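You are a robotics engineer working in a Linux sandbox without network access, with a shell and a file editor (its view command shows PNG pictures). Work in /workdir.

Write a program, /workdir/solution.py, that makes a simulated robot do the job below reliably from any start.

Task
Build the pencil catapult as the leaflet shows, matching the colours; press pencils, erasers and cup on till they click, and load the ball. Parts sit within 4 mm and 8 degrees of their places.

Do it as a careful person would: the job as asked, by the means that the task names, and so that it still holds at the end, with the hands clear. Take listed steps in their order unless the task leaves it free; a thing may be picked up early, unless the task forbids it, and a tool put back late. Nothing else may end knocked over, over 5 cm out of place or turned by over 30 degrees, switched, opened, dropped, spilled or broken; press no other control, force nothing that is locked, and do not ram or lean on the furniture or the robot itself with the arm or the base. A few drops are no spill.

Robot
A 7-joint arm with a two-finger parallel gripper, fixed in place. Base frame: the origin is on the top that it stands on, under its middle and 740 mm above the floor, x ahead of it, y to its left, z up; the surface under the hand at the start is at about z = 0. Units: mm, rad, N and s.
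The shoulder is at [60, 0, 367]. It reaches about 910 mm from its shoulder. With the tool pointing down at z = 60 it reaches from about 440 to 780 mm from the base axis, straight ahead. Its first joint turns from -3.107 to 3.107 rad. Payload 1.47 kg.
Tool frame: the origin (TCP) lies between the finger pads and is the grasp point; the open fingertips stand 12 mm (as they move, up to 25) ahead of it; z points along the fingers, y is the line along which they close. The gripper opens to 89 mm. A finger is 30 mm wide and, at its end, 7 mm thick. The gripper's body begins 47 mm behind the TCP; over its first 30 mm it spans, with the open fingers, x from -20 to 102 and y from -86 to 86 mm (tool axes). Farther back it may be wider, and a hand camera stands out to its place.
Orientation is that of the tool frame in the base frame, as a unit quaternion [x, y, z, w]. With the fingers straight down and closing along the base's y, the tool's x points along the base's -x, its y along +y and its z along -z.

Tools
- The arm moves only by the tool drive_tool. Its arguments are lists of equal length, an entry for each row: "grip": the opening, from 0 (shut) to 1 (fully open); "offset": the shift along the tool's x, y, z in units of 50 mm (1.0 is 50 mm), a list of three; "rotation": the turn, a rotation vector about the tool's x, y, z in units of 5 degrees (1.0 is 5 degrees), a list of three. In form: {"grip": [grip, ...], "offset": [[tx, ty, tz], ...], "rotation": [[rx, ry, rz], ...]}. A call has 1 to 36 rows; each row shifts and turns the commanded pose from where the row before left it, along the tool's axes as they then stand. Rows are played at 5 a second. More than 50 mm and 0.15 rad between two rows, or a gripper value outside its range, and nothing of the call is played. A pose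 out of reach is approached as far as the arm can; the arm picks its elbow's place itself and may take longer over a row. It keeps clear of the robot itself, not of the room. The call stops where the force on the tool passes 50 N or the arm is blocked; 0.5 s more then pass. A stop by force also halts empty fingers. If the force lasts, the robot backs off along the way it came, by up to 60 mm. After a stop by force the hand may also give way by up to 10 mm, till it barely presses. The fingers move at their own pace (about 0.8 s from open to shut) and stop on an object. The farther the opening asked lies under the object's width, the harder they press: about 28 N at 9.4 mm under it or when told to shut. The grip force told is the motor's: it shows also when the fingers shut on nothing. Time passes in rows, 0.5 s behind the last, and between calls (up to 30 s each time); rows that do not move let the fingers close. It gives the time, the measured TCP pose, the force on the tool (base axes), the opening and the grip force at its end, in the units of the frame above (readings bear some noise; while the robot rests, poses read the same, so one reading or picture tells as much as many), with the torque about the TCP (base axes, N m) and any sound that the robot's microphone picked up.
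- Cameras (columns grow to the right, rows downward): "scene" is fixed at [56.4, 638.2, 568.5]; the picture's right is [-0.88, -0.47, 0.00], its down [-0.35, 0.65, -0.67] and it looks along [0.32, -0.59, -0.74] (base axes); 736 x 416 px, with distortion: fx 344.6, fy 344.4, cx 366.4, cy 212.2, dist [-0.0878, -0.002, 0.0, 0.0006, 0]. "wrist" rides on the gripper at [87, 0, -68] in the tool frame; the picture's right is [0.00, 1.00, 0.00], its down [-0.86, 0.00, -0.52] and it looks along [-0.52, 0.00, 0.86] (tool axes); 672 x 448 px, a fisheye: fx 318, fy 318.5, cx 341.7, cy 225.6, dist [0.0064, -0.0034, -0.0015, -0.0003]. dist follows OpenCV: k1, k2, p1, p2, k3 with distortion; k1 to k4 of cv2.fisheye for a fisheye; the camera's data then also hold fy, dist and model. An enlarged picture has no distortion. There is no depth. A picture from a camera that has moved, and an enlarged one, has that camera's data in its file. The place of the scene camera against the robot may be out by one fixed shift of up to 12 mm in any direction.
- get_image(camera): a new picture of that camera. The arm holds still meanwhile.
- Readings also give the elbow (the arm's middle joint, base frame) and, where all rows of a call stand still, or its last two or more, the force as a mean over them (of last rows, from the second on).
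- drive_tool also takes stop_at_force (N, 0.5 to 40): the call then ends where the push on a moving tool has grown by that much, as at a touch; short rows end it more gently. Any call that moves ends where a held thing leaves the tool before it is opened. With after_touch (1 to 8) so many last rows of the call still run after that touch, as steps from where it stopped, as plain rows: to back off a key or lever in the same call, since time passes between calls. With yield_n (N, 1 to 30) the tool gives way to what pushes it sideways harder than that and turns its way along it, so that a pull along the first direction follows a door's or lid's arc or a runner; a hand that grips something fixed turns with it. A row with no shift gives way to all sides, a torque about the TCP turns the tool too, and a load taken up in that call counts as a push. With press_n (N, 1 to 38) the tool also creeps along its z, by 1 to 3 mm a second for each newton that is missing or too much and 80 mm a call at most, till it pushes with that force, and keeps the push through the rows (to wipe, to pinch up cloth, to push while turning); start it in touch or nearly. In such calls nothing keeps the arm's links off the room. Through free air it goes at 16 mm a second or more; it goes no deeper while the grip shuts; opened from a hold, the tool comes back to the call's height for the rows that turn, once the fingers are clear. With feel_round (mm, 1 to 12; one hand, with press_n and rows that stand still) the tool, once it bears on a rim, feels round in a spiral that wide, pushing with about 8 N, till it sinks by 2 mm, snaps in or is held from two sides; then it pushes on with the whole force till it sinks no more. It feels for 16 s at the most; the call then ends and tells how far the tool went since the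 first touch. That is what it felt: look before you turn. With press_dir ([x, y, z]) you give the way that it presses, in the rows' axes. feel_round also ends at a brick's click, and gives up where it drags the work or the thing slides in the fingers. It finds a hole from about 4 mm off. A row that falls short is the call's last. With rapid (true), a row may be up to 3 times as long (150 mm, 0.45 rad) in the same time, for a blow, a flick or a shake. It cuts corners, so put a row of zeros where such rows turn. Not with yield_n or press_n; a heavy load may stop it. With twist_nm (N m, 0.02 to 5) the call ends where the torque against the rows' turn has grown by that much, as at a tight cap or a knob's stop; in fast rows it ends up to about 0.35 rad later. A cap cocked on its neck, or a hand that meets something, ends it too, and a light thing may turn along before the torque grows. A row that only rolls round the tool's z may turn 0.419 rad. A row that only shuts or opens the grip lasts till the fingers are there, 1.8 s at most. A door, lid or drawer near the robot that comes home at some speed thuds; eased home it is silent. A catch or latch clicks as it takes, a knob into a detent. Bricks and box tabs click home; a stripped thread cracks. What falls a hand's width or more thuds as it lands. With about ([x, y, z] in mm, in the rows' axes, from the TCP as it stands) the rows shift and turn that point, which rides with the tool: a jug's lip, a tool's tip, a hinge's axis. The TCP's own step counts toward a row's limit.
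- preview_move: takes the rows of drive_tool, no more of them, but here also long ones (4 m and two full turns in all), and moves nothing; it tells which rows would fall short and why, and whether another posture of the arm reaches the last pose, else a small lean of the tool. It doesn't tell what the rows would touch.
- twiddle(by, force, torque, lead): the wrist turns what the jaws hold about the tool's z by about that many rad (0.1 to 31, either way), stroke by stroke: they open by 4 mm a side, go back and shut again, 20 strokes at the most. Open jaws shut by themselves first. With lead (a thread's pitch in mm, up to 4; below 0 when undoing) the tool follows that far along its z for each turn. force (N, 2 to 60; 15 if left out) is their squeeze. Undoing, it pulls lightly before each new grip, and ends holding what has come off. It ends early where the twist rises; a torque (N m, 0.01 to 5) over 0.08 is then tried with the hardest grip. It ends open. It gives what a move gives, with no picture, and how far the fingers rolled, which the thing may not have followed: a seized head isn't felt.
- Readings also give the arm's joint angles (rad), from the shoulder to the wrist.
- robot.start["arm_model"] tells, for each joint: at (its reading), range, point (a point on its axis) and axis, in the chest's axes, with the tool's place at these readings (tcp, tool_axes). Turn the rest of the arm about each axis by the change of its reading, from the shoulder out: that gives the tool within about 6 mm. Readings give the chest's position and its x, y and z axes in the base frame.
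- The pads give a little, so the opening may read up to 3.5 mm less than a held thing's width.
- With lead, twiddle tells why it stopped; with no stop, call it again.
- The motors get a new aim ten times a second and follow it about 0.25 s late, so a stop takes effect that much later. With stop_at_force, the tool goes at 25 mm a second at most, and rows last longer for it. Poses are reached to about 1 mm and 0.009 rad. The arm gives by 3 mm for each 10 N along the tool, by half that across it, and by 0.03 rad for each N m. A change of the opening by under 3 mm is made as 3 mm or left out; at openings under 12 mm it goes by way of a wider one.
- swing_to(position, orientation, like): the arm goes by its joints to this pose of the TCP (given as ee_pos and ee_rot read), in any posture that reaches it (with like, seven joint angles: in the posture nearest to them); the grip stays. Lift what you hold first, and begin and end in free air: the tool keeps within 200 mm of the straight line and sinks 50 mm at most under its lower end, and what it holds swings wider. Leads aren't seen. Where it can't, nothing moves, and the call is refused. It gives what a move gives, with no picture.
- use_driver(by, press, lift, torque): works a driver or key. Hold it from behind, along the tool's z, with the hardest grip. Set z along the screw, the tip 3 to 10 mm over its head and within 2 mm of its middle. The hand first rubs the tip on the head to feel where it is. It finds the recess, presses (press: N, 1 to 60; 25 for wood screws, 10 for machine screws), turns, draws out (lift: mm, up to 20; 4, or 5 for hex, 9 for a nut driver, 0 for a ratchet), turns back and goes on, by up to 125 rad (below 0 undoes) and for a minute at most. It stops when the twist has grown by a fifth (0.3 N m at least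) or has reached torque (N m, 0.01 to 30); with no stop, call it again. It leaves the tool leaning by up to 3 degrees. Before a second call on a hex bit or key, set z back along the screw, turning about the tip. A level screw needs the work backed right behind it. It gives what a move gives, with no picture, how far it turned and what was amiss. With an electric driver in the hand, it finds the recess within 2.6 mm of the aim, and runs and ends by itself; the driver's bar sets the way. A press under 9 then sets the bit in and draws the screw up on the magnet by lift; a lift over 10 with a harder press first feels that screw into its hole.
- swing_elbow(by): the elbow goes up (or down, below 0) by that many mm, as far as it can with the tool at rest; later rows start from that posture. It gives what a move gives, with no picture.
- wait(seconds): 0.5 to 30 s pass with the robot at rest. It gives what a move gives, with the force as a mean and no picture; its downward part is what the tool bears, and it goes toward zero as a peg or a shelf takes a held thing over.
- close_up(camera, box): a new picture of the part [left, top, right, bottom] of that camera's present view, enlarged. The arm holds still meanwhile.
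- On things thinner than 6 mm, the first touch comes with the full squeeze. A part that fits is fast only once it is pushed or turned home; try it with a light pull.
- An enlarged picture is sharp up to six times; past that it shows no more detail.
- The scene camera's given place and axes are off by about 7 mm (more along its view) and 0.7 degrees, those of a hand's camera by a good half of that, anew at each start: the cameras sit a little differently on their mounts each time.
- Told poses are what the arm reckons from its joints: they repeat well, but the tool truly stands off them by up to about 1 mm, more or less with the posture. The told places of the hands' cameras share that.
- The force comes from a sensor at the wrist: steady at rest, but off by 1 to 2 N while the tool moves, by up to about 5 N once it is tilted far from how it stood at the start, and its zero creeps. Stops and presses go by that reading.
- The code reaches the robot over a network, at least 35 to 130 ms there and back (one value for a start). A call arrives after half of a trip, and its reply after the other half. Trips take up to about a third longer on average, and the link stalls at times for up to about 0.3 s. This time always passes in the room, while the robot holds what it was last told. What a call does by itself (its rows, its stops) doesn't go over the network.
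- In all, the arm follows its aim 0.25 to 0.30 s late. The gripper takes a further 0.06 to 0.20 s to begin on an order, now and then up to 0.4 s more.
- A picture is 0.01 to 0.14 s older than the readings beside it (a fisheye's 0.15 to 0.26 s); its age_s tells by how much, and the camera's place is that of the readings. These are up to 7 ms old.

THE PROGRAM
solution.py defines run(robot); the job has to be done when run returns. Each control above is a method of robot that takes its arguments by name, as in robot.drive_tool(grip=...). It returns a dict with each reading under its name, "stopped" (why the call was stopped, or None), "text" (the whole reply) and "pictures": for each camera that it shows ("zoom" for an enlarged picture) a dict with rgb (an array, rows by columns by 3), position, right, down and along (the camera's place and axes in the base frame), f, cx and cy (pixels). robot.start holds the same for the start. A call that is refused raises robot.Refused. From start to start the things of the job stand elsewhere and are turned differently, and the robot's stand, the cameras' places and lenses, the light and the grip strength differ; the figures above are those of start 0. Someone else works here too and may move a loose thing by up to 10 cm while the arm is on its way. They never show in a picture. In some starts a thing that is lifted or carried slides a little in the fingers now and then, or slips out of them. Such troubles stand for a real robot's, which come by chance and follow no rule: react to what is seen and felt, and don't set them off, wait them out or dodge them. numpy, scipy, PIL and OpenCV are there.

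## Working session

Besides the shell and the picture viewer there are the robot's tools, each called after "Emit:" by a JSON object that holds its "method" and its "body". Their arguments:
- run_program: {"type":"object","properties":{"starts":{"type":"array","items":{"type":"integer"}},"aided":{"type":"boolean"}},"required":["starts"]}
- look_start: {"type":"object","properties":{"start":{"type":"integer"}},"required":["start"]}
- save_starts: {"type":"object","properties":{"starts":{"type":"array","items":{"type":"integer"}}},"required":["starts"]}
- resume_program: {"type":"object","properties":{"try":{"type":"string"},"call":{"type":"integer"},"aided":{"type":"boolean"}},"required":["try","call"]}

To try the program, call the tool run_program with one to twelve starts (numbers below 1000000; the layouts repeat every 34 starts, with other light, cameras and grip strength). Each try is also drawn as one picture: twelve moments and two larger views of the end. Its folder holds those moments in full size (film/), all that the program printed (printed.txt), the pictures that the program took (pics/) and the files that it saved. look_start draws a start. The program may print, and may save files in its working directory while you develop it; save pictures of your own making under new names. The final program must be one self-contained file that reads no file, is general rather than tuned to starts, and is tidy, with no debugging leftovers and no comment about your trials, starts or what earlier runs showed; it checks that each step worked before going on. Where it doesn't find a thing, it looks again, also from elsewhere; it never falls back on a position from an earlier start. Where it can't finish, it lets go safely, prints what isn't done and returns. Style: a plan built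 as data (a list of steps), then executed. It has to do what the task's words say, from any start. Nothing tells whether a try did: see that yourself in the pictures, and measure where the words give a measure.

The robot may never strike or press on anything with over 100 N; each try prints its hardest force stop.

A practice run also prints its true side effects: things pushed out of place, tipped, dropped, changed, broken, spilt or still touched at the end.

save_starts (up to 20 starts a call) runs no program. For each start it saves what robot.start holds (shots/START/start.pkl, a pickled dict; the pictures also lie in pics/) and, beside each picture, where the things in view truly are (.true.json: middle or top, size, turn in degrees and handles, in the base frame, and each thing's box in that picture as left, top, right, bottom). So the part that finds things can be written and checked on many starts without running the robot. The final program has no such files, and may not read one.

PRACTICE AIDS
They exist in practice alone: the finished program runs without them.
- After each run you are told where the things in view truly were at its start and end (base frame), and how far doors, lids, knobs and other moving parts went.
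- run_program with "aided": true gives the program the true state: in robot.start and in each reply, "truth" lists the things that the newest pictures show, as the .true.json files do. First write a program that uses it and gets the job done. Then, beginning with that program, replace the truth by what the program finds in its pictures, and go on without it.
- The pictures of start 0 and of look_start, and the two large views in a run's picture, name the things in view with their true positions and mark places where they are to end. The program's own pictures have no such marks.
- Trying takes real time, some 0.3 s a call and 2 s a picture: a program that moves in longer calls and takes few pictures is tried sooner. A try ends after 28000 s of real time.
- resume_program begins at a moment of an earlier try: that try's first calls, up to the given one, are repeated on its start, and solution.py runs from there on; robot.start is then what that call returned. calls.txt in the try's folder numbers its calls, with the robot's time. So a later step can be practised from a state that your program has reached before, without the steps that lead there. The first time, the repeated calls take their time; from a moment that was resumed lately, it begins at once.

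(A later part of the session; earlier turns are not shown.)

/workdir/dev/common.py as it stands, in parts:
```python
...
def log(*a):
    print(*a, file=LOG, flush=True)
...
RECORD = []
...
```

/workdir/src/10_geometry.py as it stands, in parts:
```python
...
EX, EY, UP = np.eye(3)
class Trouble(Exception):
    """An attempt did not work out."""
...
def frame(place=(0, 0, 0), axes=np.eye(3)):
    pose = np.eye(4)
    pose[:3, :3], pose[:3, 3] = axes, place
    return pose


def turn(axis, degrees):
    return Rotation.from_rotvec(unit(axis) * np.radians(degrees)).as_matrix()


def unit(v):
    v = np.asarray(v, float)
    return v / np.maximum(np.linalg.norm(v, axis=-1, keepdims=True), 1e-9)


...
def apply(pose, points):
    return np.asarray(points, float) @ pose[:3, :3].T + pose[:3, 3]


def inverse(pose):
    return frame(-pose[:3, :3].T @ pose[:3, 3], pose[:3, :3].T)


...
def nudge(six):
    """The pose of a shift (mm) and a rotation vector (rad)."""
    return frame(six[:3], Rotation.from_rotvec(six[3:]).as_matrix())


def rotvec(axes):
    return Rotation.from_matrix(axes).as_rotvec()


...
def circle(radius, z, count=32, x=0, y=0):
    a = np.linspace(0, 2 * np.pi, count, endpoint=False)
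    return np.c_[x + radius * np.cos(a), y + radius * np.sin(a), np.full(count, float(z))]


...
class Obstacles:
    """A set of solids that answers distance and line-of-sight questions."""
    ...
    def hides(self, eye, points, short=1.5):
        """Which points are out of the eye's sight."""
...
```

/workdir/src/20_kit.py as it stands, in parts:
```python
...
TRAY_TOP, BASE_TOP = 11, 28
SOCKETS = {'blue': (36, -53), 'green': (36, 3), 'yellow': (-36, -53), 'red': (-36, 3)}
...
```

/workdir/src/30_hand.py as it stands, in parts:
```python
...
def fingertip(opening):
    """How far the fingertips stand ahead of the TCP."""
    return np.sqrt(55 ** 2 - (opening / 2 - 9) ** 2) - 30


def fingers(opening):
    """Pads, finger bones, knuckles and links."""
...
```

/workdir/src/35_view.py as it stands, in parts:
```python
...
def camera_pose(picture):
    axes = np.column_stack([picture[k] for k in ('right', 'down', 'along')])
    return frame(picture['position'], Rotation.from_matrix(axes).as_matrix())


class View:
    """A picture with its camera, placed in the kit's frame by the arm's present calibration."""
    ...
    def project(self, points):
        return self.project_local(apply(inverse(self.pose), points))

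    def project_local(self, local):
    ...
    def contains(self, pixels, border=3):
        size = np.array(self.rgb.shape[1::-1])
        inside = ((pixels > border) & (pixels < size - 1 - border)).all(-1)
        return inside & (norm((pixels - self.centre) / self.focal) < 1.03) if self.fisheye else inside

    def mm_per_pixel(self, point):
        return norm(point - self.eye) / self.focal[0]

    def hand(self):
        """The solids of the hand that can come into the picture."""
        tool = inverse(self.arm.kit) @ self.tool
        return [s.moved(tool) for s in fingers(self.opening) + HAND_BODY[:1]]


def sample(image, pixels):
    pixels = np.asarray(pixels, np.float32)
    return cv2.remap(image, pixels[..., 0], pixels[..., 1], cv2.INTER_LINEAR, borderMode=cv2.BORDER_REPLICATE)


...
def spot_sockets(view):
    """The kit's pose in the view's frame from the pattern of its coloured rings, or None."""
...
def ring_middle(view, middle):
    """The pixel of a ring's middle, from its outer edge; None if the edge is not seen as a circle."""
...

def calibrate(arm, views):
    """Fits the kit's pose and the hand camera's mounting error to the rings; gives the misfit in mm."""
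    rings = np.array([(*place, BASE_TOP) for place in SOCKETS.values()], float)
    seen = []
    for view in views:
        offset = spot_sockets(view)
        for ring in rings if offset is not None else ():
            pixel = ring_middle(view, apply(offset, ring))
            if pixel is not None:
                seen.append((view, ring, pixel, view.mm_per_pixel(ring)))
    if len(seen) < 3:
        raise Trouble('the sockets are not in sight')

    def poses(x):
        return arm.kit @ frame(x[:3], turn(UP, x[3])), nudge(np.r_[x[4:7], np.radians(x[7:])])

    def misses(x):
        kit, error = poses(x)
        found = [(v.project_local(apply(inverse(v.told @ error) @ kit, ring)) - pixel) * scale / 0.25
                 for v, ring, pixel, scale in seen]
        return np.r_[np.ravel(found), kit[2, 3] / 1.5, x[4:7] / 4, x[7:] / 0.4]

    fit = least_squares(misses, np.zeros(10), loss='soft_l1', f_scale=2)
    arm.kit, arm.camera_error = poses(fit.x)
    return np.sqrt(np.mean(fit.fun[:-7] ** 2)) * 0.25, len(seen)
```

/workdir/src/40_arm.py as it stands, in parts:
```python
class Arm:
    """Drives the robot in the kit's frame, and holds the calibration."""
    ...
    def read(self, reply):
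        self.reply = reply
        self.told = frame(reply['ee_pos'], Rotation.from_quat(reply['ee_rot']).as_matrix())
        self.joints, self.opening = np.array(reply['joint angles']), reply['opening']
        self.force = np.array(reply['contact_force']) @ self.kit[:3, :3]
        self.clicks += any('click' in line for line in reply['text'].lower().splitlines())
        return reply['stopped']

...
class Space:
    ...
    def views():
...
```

Emit:
{"method": "run_program", "body": {"starts": [6,15,12]}}

```text
start 6: the program ran to its end; ended at 39 s after 34 calls; force stops 0; side effects: none; picture: runs/009_start6/film.png
truly, at the start (base frame, mm): black spacer tube middle [260.0, 671.0, 8.0], turned 63.0 degrees; black spacer tube middle [458.0, 35.0, 29.0], turned -128.0 degrees; black spacer tube middle [457.0, -9.0, 29.0], turned -28.0 degrees; black spacer tube middle [325.0, 586.0, 29.0], turned 167.0 degrees; notched bearing block middle [441.0, 245.0, 20.0], turned 78.0 degrees; white keeper bar middle [283.0, 500.0, 24.0], turned -90.0 degrees; notched bearing block middle [358.0, 90.0, 20.0], turned -90.0 degrees; white keeper bar middle [283.0, 90.0, 24.0], turned -90.0 degrees; throwing arm middle [216.0, 299.0, 30.0], turned -90.0 degrees; cork ball middle [327.0, -20.0, 22.0], turned -152.0 degrees; red jumbo pencil middle [428.0, 475.0, 63.0], turned -90.0 degrees; red cap eraser middle [226.0, 70.0, 19.0], turned 175.0 degrees; yellow jumbo pencil middle [428.0, 115.0, 63.0], turned -90.0 degrees; yellow cap eraser middle [109.0, 561.0, 8.0], turned 147.0 degrees; green jumbo pencil middle [428.0, 55.0, 63.0], turned -90.0 degrees; green cap eraser middle [110.0, 486.0, 8.0], turned 77.0 degrees
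truly, at the end (base frame, mm): black spacer tube middle [260.0, 671.0, 8.0], turned 63.0 degrees; black spacer tube middle [458.0, 35.0, 29.0], turned -128.0 degrees; black spacer tube middle [325.0, 586.0, 29.0], turned 167.0 degrees; notched bearing block middle [441.0, 245.0, 20.0], turned 78.0 degrees; white keeper bar middle [283.0, 500.0, 24.0], turned -90.0 degrees; notched bearing block middle [358.0, 90.0, 20.0], turned -90.0 degrees; white keeper bar middle [283.0, 90.0, 24.0], turned -90.0 degrees; throwing arm middle [216.0, 299.0, 30.0], turned -90.0 degrees; cork ball middle [327.0, -20.0, 22.0], turned -152.0 degrees; red jumbo pencil middle [428.0, 475.0, 63.0], turned -90.0 degrees; red cap eraser middle [226.0, 70.0, 19.0], turned 175.0 degrees; yellow jumbo pencil middle [428.0, 115.0, 63.0], turned -90.0 degrees; yellow cap eraser middle [109.0, 561.0, 8.0], turned 147.0 degrees; green jumbo pencil middle [428.0, 55.0, 63.0], turned -90.0 degrees; green cap eraser middle [110.0, 486.0, 8.0], turned 77.0 degrees; blue jumbo pencil middle [428.0, 535.0, 63.0], turned -90.0 degrees

start 15: the program ran to its end; ended at 36 s after 27 calls; force stops 0; side effects: none; picture: runs/009_start15/film.png
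truly, at the start (base frame, mm): black spacer tube middle [860.0, 227.0, 8.0], turned -59.0 degrees; black spacer tube middle [358.0, -270.0, 29.0], turned 117.0 degrees; black spacer tube middle [216.0, -173.0, 22.0], turned -54.0 degrees; black spacer tube middle [817.0, 122.0, 8.0], turned 50.0 degrees; notched bearing block middle [677.0, 171.0, 20.0], turned -135.0 degrees; white keeper bar middle [624.0, 224.0, 24.0], turned -135.0 degrees; notched bearing block middle [617.0, -2.0, 20.0], turned -159.0 degrees; white keeper bar middle [334.0, -66.0, 24.0], turned -135.0 degrees; throwing arm middle [435.0, 130.0, 30.0], turned -135.0 degrees; cork ball middle [308.0, -213.0, 22.0], turned 55.0 degrees; red jumbo pencil middle [709.0, 104.0, 63.0], turned -135.0 degrees; red cap eraser middle [256.0, -47.0, 19.0], turned 23.0 degrees; yellow jumbo pencil middle [455.0, -151.0, 63.0], turned -135.0 degrees; yellow cap eraser middle [649.0, 333.0, 19.0], turned -98.0 degrees; green jumbo pencil middle [412.0, -193.0, 63.0], turned -135.0 degrees; green cap eraser middle [566.0, 273.0, 19.0], turned 143.0 degrees
truly, at the end (base frame, mm): black spacer tube middle [860.0, 227.0, 8.0], turned -59.0 degrees; black spacer tube middle [358.0, -270.0, 29.0], turned 117.0 degrees; black spacer tube middle [216.0, -173.0, 22.0], turned -54.0 degrees; black spacer tube middle [817.0, 122.0, 8.0], turned 50.0 degrees; notched bearing block middle [677.0, 171.0, 20.0], turned -135.0 degrees; white keeper bar middle [624.0, 224.0, 24.0], turned -135.0 degrees; notched bearing block middle [617.0, -2.0, 20.0], turned -159.0 degrees; white keeper bar middle [334.0, -66.0, 24.0], turned -135.0 degrees; throwing arm middle [435.0, 130.0, 30.0], turned -135.0 degrees; cork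 ball middle [308.0, -213.0, 22.0], turned 55.0 degrees; red jumbo pencil middle [709.0, 104.0, 63.0], turned -135.0 degrees; red cap eraser middle [256.0, -47.0, 19.0], turned 23.0 degrees; yellow jumbo pencil middle [455.0, -151.0, 63.0], turned -135.0 degrees; yellow cap eraser middle [649.0, 333.0, 19.0], turned -98.0 degrees; green jumbo pencil middle [412.0, -193.0, 63.0], turned -135.0 degrees; green cap eraser middle [566.0, 273.0, 19.0], turned 143.0 degrees

start 12: the program ran to its end; ended at 33 s after 27 calls; force stops 0; side effects: none; picture: runs/009_start12/film.png
truly, at the start (base frame, mm): black spacer tube middle [374.0, 730.0, 29.0], turned 77.0 degrees; black spacer tube middle [432.0, 171.0, 8.0], turned -90.0 degrees; black spacer tube middle [338.0, 93.0, 29.0], turned 78.0 degrees; black spacer tube middle [345.0, 661.0, 29.0], turned -118.0 degrees; notched bearing block middle [308.0, 600.0, 20.0], turned -90.0 degrees; white keeper bar middle [233.0, 600.0, 24.0], turned -90.0 degrees; notched bearing block middle [308.0, 190.0, 20.0], turned -90.0 degrees; white keeper bar middle [233.0, 190.0, 24.0], turned -90.0 degrees; throwing arm middle [166.0, 400.0, 30.0], turned -90.0 degrees; cork ball middle [246.0, 73.0, 22.0], turned 104.0 degrees; red jumbo pencil middle [378.0, 575.0, 63.0], turned -90.0 degrees; red cap eraser middle [155.0, 124.0, 19.0], turned -124.0 degrees; yellow jumbo pencil middle [378.0, 215.0, 63.0], turned -90.0 degrees; yellow cap eraser middle [188.0, 615.0, 19.0], turned 34.0 degrees; green jumbo pencil middle [378.0, 155.0, 63.0], turned -90.0 degrees; green cap eraser middle [90.0, 538.0, 8.0], turned 102.0 degrees
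truly, at the end (base frame, mm): black spacer tube middle [374.0, 730.0, 29.0], turned 77.0 degrees; black spacer tube middle [432.0, 171.0, 8.0], turned -90.0 degrees; black spacer tube middle [338.0, 93.0, 29.0], turned 78.0 degrees; black spacer tube middle [345.0, 661.0, 29.0], turned -118.0 degrees; notched bearing block middle [308.0, 600.0, 20.0], turned -90.0 degrees; white keeper bar middle [233.0, 600.0, 24.0], turned -90.0 degrees; notched bearing block middle [308.0, 190.0, 20.0], turned -90.0 degrees; white keeper bar middle [233.0, 190.0, 24.0], turned -90.0 degrees; throwing arm middle [166.0, 400.0, 30.0], turned -90.0 degrees; cork ball middle [246.0, 73.0, 22.0], turned 104.0 degrees; red jumbo pencil middle [378.0, 575.0, 63.0], turned -90.0 degrees; red cap eraser middle [155.0, 124.0, 19.0], turned -124.0 degrees; yellow jumbo pencil middle [378.0, 215.0, 63.0], turned -90.0 degrees; yellow cap eraser middle [188.0, 615.0, 19.0], turned 34.0 degrees; green jumbo pencil middle [378.0, 155.0, 63.0], turned -90.0 degrees; green cap eraser middle [90.0, 538.0, 8.0], turned 102.0 degrees
```

```bash
cd /workdir; cut -c1-170 runs/009_start15/log.txt; grep -v '^   ' runs/009_start{6,12}/log.txt | cut -c1-200; grep -c refused runs/009*/log.txt; grep -o 'dq=[0-9.]*' runs/009_start{6,12}/log.txt -h | tr '\n' ' '
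```

```text
[520.8   49.84   0.  ]
   swing t=2.4 [ -3.71  -1.52 187.1 ] q=[ 0.2   0.3  -0.02  2.07 -0.21  0.98  2.51] dq=0.02 err=0.8 op=88.7 
(np.float64(0.03255393086238763), 4) [518.43  46.44   0.86] [  0.     0.   -44.68] [ 0.   -1.68  8.04] [ 0.02 -0.01 -0.  ] 3.552933692932129
   swing t=7.3 [ 26.8   -1.83 165.74] q=[0.03 0.39 0.02 1.99 0.02 0.97 0.11] dq=0.02 err=0.5 op=88.7 
   swing t=12.2 [ -31.15 -185.14  219.24] q=[ 0.14 -0.11 -0.07  2.5  -0.46  1.13  2.52] dq=0.07 err=0.6 op=88.7 
   swing t=16.3 [  32.83 -327.07  224.94] q=[-0.68 -0.33 -0.02  2.69 -0.    0.78  0.79] dq=0.02 err=0.6 op=88.7 
   swing t=20.7 [-27.8   -2.8  165.24] q=[ 0.19  0.2   0.03  2.31 -0.35  0.69 -1.17] dq=0.03 err=0.6 op=88.7 
   swing t=23.7 [ -8.84 212.98 248.64] q=[-0.05  0.43  0.35  1.89  0.43  0.48 -1.07] dq=0.00 err=0.2 op=88.7 
   swing t=27.5 [-101.11  278.97  226.04] q=[ 0.5   0.77  0.    1.22 -0.    1.15 -1.86] dq=0.01 err=1.4 op=88.7 
   swing t=31.4 [ 26.69  -8.55 194.84] q=[-0.25  0.55  0.02  1.77  0.59  1.41 -2.52] dq=0.01 err=1.5 op=88.7 
   swing t=35.2 [  1.07 -25.16 151.74] q=[ 0.06  0.21  0.01  2.35  0.    0.58 -2.64] dq=0.01 err=0.3 op=88.7 
(np.float64(0.07213805401629625), 20) [515.03  45.33   3.1 ] [  0.     0.   -44.85] [ 2.64 -3.57  5.12] [ 0.08 -0.12  0.14] 35.00272798538208
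runs/009_start6/log.txt:[333.8  297.29   0.  ]
runs/009_start6/log.txt:(np.float64(0.04055571208553729), 4) [333.61 298.31   0.19] [ 0.    0.   -0.02] [-0.   -0.37  1.3 ] [0.04 0.04 0.01] 9.31606912612915
runs/009_start6/log.txt:(np.float64(0.1355568818498131), 28) [333.13 295.32   0.65] [0.   0.   0.01] [-3.57  0.35  1.26] [ 0.05  0.17 -0.02] 40.144511222839355
runs/009_start12/log.txt:[280.92 392.27   0.  ]
runs/009_start12/log.txt:(np.float64(0.03163820936843762), 4) [281.14 392.35   0.55] [ 0.    0.   -0.68] [ 0.   -1.09  4.2 ] [0.05 0.03 0.01] 2.9320054054260254
runs/009_start12/log.txt:(np.float64(0.09160474255270512), 24) [282.99 393.84  -0.09] [ 0.   0.  -0.1] [-0.77  0.7   5.63] [ 0.02  0.62 -0.46] 33.64387559890747
runs/009_start12/log.txt:0
runs/009_start15/log.txt:0
runs/009_start6/log.txt:0
dq=0.01 dq=0.02 dq=0.10 dq=0.01 dq=0.01 dq=0.00 dq=0.04 dq=0.01 dq=0.01 dq=0.08 dq=0.02 dq=0.04 dq=0.01 dq=0.06 dq=0.01 dq=0.09 dq=0.03 dq=0.03 dq=0.00 dq=0.00 
```

```bash
cd /workdir; cat > dev/offline.py <<'EOF'
import os,pickle,glob,sys
_d=os.getcwd(); os.chdir('/tmp')
for f in sorted(glob.glob('/workdir/src/*.py')): exec(compile(open(f).read(),f,'exec'))
os.chdir(_d)
np.set_printoptions(precision=2, suppress=True, linewidth=200)
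class FakeRobot: pass
def load(path):
    d=pickle.load(open(path if path.endswith('.pkl') else path+'/rec.pkl','rb')); r=FakeRobot(); r.start=d['start']; arm=Arm(r)
    arm.kit=d['kit']; arm.camera_error=d['error']; arm.gains=d.get('gains',arm.gains); views=[]
    for v in d['views']:
        arm.told=v['tool']; arm.opening=v['opening']; w=View(v['picture'],arm,on_hand=v['on_hand']); w.raw=v['picture']; w.clock=v['clock']; views.append(w)
    return arm,views,d
def bright(v,S=1):
    im=(255*np.clip(v.raw['rgb'][:,:,::-1]/220.,0,1)**0.75).astype(np.uint8)
    return np.ascontiguousarray(cv2.resize(im,None,fx=S,fy=S,interpolation=cv2.INTER_CUBIC) if S!=1 else im)
def dots(im,uv,col,S=1,r=1):
    for u in np.atleast_2d(uv): cv2.circle(im,tuple(int(x) for x in np.clip((u*S+(S-1)/2)*16,-1e6,1e6)),int(r*16),col,-1,cv2.LINE_AA,4)
def tile(ims,cols,out='/workdir/tmp/m.png'):
    H=max(i.shape[0] for i in ims);W=max(i.shape[1] for i in ims); ims=[np.pad(i,((0,H-i.shape[0]),(0,W-i.shape[1]),(0,0))) for i in ims]
    while len(ims)%cols: ims.append(ims[0]*0)
    cv2.imwrite(out,np.vstack([np.hstack(ims[k:k+cols]) for k in range(0,len(ims),cols)]))
EOF
cat > /tmp/t.py <<'EOF'
exec(open('/workdir/dev/offline.py').read())
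st,out=pickle.load(open('runs/008_start5/cal.pkl','rb')); r=FakeRobot(); r.start=st; arm=Arm(r)
arm.camera_error=nudge(np.r_[-0.11,-1.63,-4.9,np.radians([0.1,-0.18,0.05])])
M=np.mean([inverse(frame(o[1],o[2]))@camera_pose(o[5]) for o in out[:17]],0); print(M[:3,3],np.degrees(rotvec(M[:3,:3])))
M[:3,:3]=Rotation.from_matrix(M[:3,:3]).as_matrix()
v=View(out[0][5],arm,M); im=np.mean([o[5]['rgb'] for o in out[:17]],0)
S=5; im=cv2.resize((255*np.clip(im/140,0,1)**0.7).astype(np.uint8)[:,:,::-1],None,fx=S,fy=S,interpolation=cv2.INTER_CUBIC)
y=44.4;t=fingertip(88.8);print(t)
for s in (1,-1):
    for a,b in (((15.5,y,t),(-15.5,y,t)),((-15.5,y,t),(-15.5,y,t-40)),((15.5,y,t),(15.5,y+7,t)),((15.5,y,t),(15.5,y,t-40)),((15.5,y+7,t),(15.5,y+7,t-40))):
        dots(im,v.project(np.linspace(a,b,8)*[1,s,1]),(0,0,255),S,1.5)
tile([im[275*S:420*S,160*S:260*S],im[275*S:420*S,430*S:530*S]],2)
EOF
python3 /tmp/t.py
```

```text
[ 86.12   0.37 -66.92] [-24.39 -24.4   87.57]
12.093229859444143
```

View /workdir/tmp/m.png

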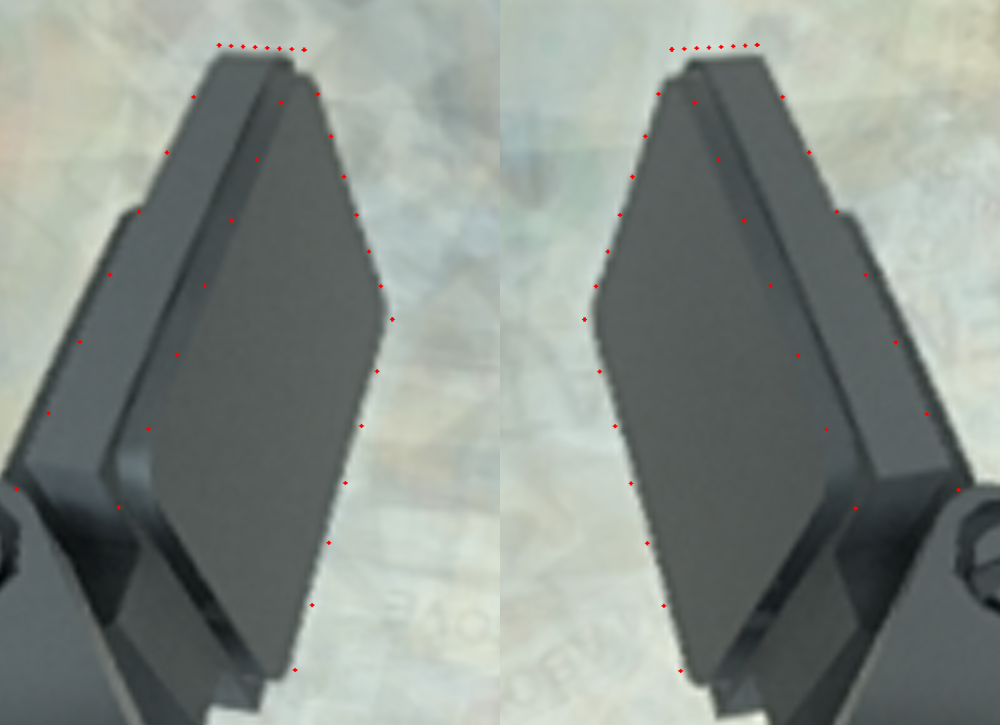

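```bash
cd /workdir; python3 - <<'EOF'
s=open('src/35_view.py').read()
a=s.index("def calibrate(")
s=s[:a]+'''def strongest_step(slope, offsets):
    """For each row of slopes, the place of its peak to a fraction of a step."""
    peak = slope[:, 1:-1].argmax(1) + 1
    before, top, after = (np.take_along_axis(slope, (peak + k)[:, None], 1)[:, 0] for k in (-1, 0, 1))
    between = np.clip(0.5 * (before - after) / np.minimum(before - 2 * top + after, -1e-9), -1, 1)
    return offsets[peak] + between * (offsets[1] - offsets[0]), top


def finger_edges(arm, views):
    """Points on the open fingers' outline (tool frame), with their pixels and the outline's normals there."""
    y, tip = views[0].opening / 2, fingertip(views[0].opening)
    lines = [((-10, y, tip - 0.25), (8, y, tip - 0.25), (0, -1, 0)),
             ((-14.8, y, tip - 8), (-14.8, y, tip - 32), (0, -1, 0)),
             ((14.7, y + 3, tip - 0.6), (14.7, y + 5.5, tip - 0.6), (0, 0, 1))]
    grey = np.mean([view.rgb.mean(2) for view in views], 0)
    to_camera, offsets, found = inverse(arm.mount @ arm.camera_error), np.arange(-8, 8.1, 0.5), []
    for (start, end, outward), side in itertools.product(lines, ([1, 1, 1], [1, -1, 1])):
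        points = np.linspace(start, end, 5) * side
        pixels, beyond = (views[0].project_local(apply(to_camera, points + np.multiply(outward, side) * by))
                          for by in (0, 1))
        along = unit(pixels[-1] - pixels[0])
        normal = unit(beyond[2] - pixels[2] - along * ((beyond[2] - pixels[2]) @ along))
        profile = sample(grey, pixels[:, None] + offsets[:, None] * normal)
        places, _ = strongest_step(np.gradient(profile, axis=1), offsets)
        found += [(point, pixel + place * normal, normal) for point, pixel, place in zip(points, pixels, places)]
    return [np.array(column) for column in zip(*found)]


def calibrate(arm, views, with_fingers=False):
    """Fits the kit's pose and the hand camera's mounting error to the rings and the fingers."""
    rings = np.array([(*place, BASE_TOP) for place in SOCKETS.values()], float)
    seen = []
    for view in views:
        offset = spot_sockets(view)
        for ring in rings if offset is not None else ():
            pixel = ring_middle(view, apply(offset, ring))
            if pixel is not None:
                seen.append((view, ring, pixel, view.mm_per_pixel(ring)))
    if len(seen) < 3:
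        raise Trouble('the sockets are not in sight')
    mounts = np.array([inverse(view.tool) @ view.told for view in views])
    arm.mount = frame(mounts[:, :3, 3].mean(0), Rotation.from_matrix(mounts[:, :3, :3]).mean().as_matrix())
    if with_fingers:
        points, pixels, normals = finger_edges(arm, views)

    def poses(x):
        return arm.kit @ frame(x[:3], turn(UP, x[3])), nudge(np.r_[x[4:7], np.radians(x[7:])])

    def misses(x):
        kit, error = poses(x)
        found = [(v.project_local(apply(inverse(v.told @ error) @ kit, ring)) - pixel) * scale / 0.3
                 for v, ring, pixel, scale in seen]
        if with_fingers:
            off = views[0].project_local(apply(inverse(arm.mount @ error), points)) - pixels
            found.append((off * normals).sum(1) / 0.4)
        return np.r_[np.concatenate(found), kit[2, 3] / 0.7, x[4:7] / 4, x[7:] / 0.4]

    fit = least_squares(misses, np.zeros(10), loss='soft_l1', f_scale=2)
    arm.kit, arm.camera_error = poses(fit.x)
    return fit.fun


'''
open('src/35_view.py','w').write(s)
EOF
cat > /tmp/t.py <<'EOF'
exec(open('/workdir/dev/offline.py').read())
st,out=pickle.load(open('runs/008_start5/cal.pkl','rb')); r=FakeRobot(); r.start=st; arm=Arm(r)
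arm.kit=frame([333,245,0]); views=[]
for o in out[:17]:
    arm.told=frame(o[1],o[2]); views.append(View(o[5],arm))
def show(arm,views):
    for wf in (False,True):
        f=calibrate(arm,views,wf); print(arm.kit[:3,3],np.degrees(rotvec(arm.kit[:3,:3]))[2].round(2),(arm.mount@arm.camera_error)[:3,3],np.degrees(rotvec(arm.camera_error[:3,:3])),np.std(f[:-37])*.3)
        P,U,N=finger_edges(arm,views); print('    ',((views[0].project_local(apply(inverse(arm.mount@arm.camera_error),P))-U)*N).sum(1).reshape(6,5).mean(1))
show(arm,views)
for s in (6,12,15):
    arm,views,d=load(f'runs/009_start{s}'); print(s); show(arm,views[-9:])
tile([cv2.resize(bright(v),None,fx=.72,fy=.72,interpolation=cv2.INTER_AREA) for v in views[-9:]],3)
EOF
python3 /tmp/t.py
```

```text
[333.24 245.26   0.73] -0.04 [ 91.91   0.1  -70.75] [-0.2  -0.13 -0.02] 0.3912119649701096
     [ 0.81  0.47  1.76  1.63 -2.33 -2.69]
[333.22 245.14   0.15] -0.03 [ 90.15   0.08 -70.85] [ 0.09 -0.15 -0.06] 0.5936484667779411
     [ 0.36  0.17  0.28  0.19 -0.29 -0.43]
6
[333.13 295.32   0.56] 0.01 [ 85.43  -3.8  -66.13] [ 0.03  0.17 -0.01] 0.12696981219816353
     [ 0.45  0.25  0.11  0.1  -0.14 -0.11]
[333.12 295.32   0.51] 0.01 [ 85.26  -3.84 -66.01] [ 0.05  0.18 -0.01] 0.1436204285418386
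     [ 0.18  0.06 -0.08 -0.01 -0.04 -0.07]
12
[283.   393.84  -0.09] -0.1 [ 82.79  -0.46 -62.59] [ 0.02  0.62 -0.46] 0.09759613131204072
     [ 1.24  0.41  0.64 -0.15  0.6   0.76]
[283.03 393.83  -0.32] -0.13 [ 82.63  -0.59 -62.04] [ 0.01  0.62 -0.44] 0.13383364558644711
     [ 0.23  0.02  0.13 -0.01 -0.1   0.12]
15
[514.96  45.     1.63] -44.82 [ 87.06   2.45 -59.29] [ 0.06 -0.09  0.12] 0.06233029014455626
     [ 2.38  1.79  0.71 -0.23  2.26  2.73]
[515.    44.67   0.37] -44.85 [ 86.9    2.31 -57.85] [ 0.03 -0.1   0.14] 0.19047059267113295
     [ 0.3   0.22 -0.02 -0.02 -0.24  0.19]
```

View /workdir/tmp/m.png

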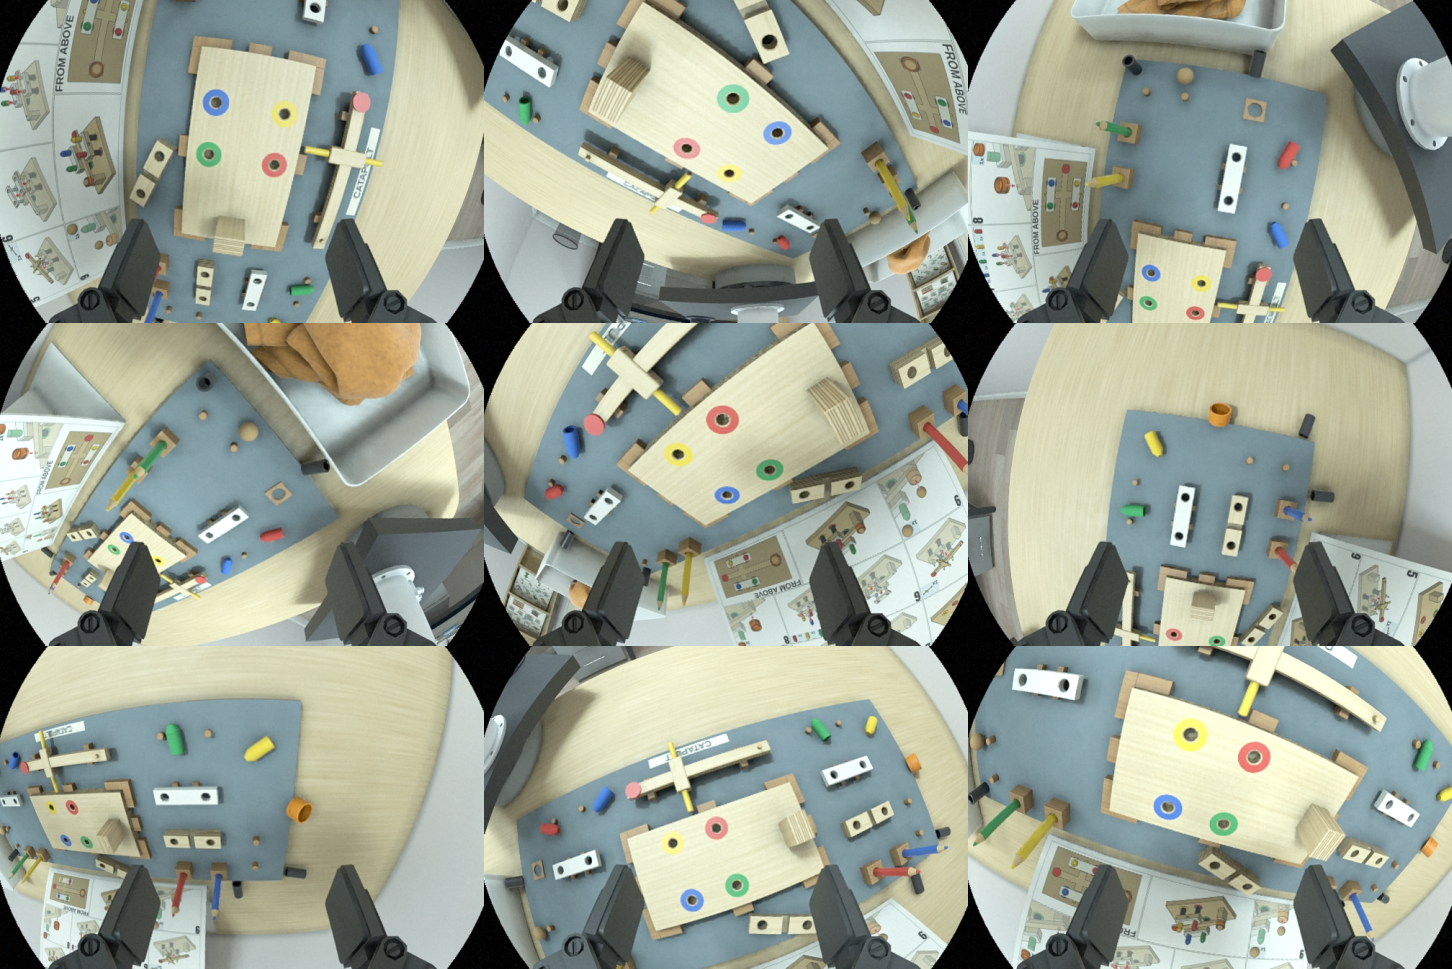

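```bash
cd /workdir
cat > /tmp/t.py <<'EOF'
exec(open('/workdir/dev/offline.py').read())
import json,collections
def lc(c): c=np.array(c)+4; return np.array([np.log(c[0]/c[1]),np.log(c[2]/c[1]),c.mean()])
for i in range(20):
    r=FakeRobot(); r.start=pickle.load(open(f'/workdir/shots/{i}/start.pkl','rb')); arm=Arm(r)
    v=View(r.start['pictures']['wrist'],arm); k=spot_sockets(v)
    if k is None: continue
    arm.kit=k
    def col(P):
        uv=v.project(np.array(P,float)); ok=v.contains(uv)&~Obstacles(v.hand()).hides(v.eye,np.array(P,float))
        return np.median(sample(v.rgb,uv[ok][None])[0],0) if ok.any() else np.full(3,np.nan)
    wood=col([(x,y,28) for x in (-10,0,10) for y in (-90,-70,-30,20,40)]); mat=col([(x,y,11) for x in (-85,100) for y in range(-140,141,20)])
    print(i,'wood',lc(wood),'mat',lc(mat),'diff',lc(wood)[:2]-lc(mat)[:2],'table',lc(col([(-200,y,0) for y in (100,200,300)]+[(145,y,0) for y in (-300,-250,250)])))
EOF
python3 /tmp/t.py
```

```text
0 wood [  0.01  -0.23 178.82] mat [ -0.22   0.04 112.65] diff [ 0.23 -0.27] table [  0.02  -0.28 143.76]
1 wood [  0.01  -0.24 112.26] mat [-0.27  0.05 66.93] diff [ 0.28 -0.29] table [  0.01  -0.23 136.82]
3 wood [ -0.01  -0.2  145.44] mat [-0.26  0.06 89.49] diff [ 0.25 -0.26] table [  0.01  -0.24 129.08]
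4 wood [ -0.02  -0.16 162.16] mat [-0.26  0.12 92.  ] diff [ 0.24 -0.28] table [ -0.03  -0.19 141.75]
5 wood [ -0.01  -0.2  130.4 ] mat [-0.23  0.08 76.17] diff [ 0.23 -0.28] table [ 0.07 -0.25 94.28]
7 wood [ -0.    -0.21 145.26] mat [-0.25  0.07 91.08] diff [ 0.25 -0.28] table [ -0.01  -0.18 118.93]
8 wood [  0.    -0.21 143.89] mat [-0.25  0.07 86.66] diff [ 0.25 -0.27] table [ 0.04 -0.36 97.51]
9 wood [ -0.03  -0.21 118.13] mat [-0.28  0.07 75.5 ] diff [ 0.25 -0.28] table [ -0.01  -0.24 107.29]
10 wood [ -0.03  -0.2  145.19] mat [-0.28  0.05 86.73] diff [ 0.25 -0.24] table [ -0.03  -0.24 124.39]
11 wood [ -0.01  -0.27 108.91] mat [-0.26  0.04 68.16] diff [ 0.25 -0.3 ] table [ -0.    -0.27 126.35]
12 wood [  0.02  -0.2  162.46] mat [-0.22  0.07 95.57] diff [ 0.24 -0.27] table [  0.02  -0.25 105.83]
13 wood [ -0.06  -0.17 152.99] mat [-0.31  0.07 89.47] diff [ 0.25 -0.25] table [ -0.04  -0.21 132.29]
15 wood [ -0.    -0.21 186.22] mat [ -0.23   0.05 111.24] diff [ 0.23 -0.25] table [  0.02  -0.24 163.48]
17 wood [ -0.05  -0.18 139.17] mat [-0.29  0.09 78.45] diff [ 0.24 -0.28] table [ 0.   -0.53 95.94]
18 wood [ -0.03  -0.19 167.62] mat [ -0.27   0.08 103.26] diff [ 0.24 -0.26] table [ -0.01  -0.23 146.69]
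```

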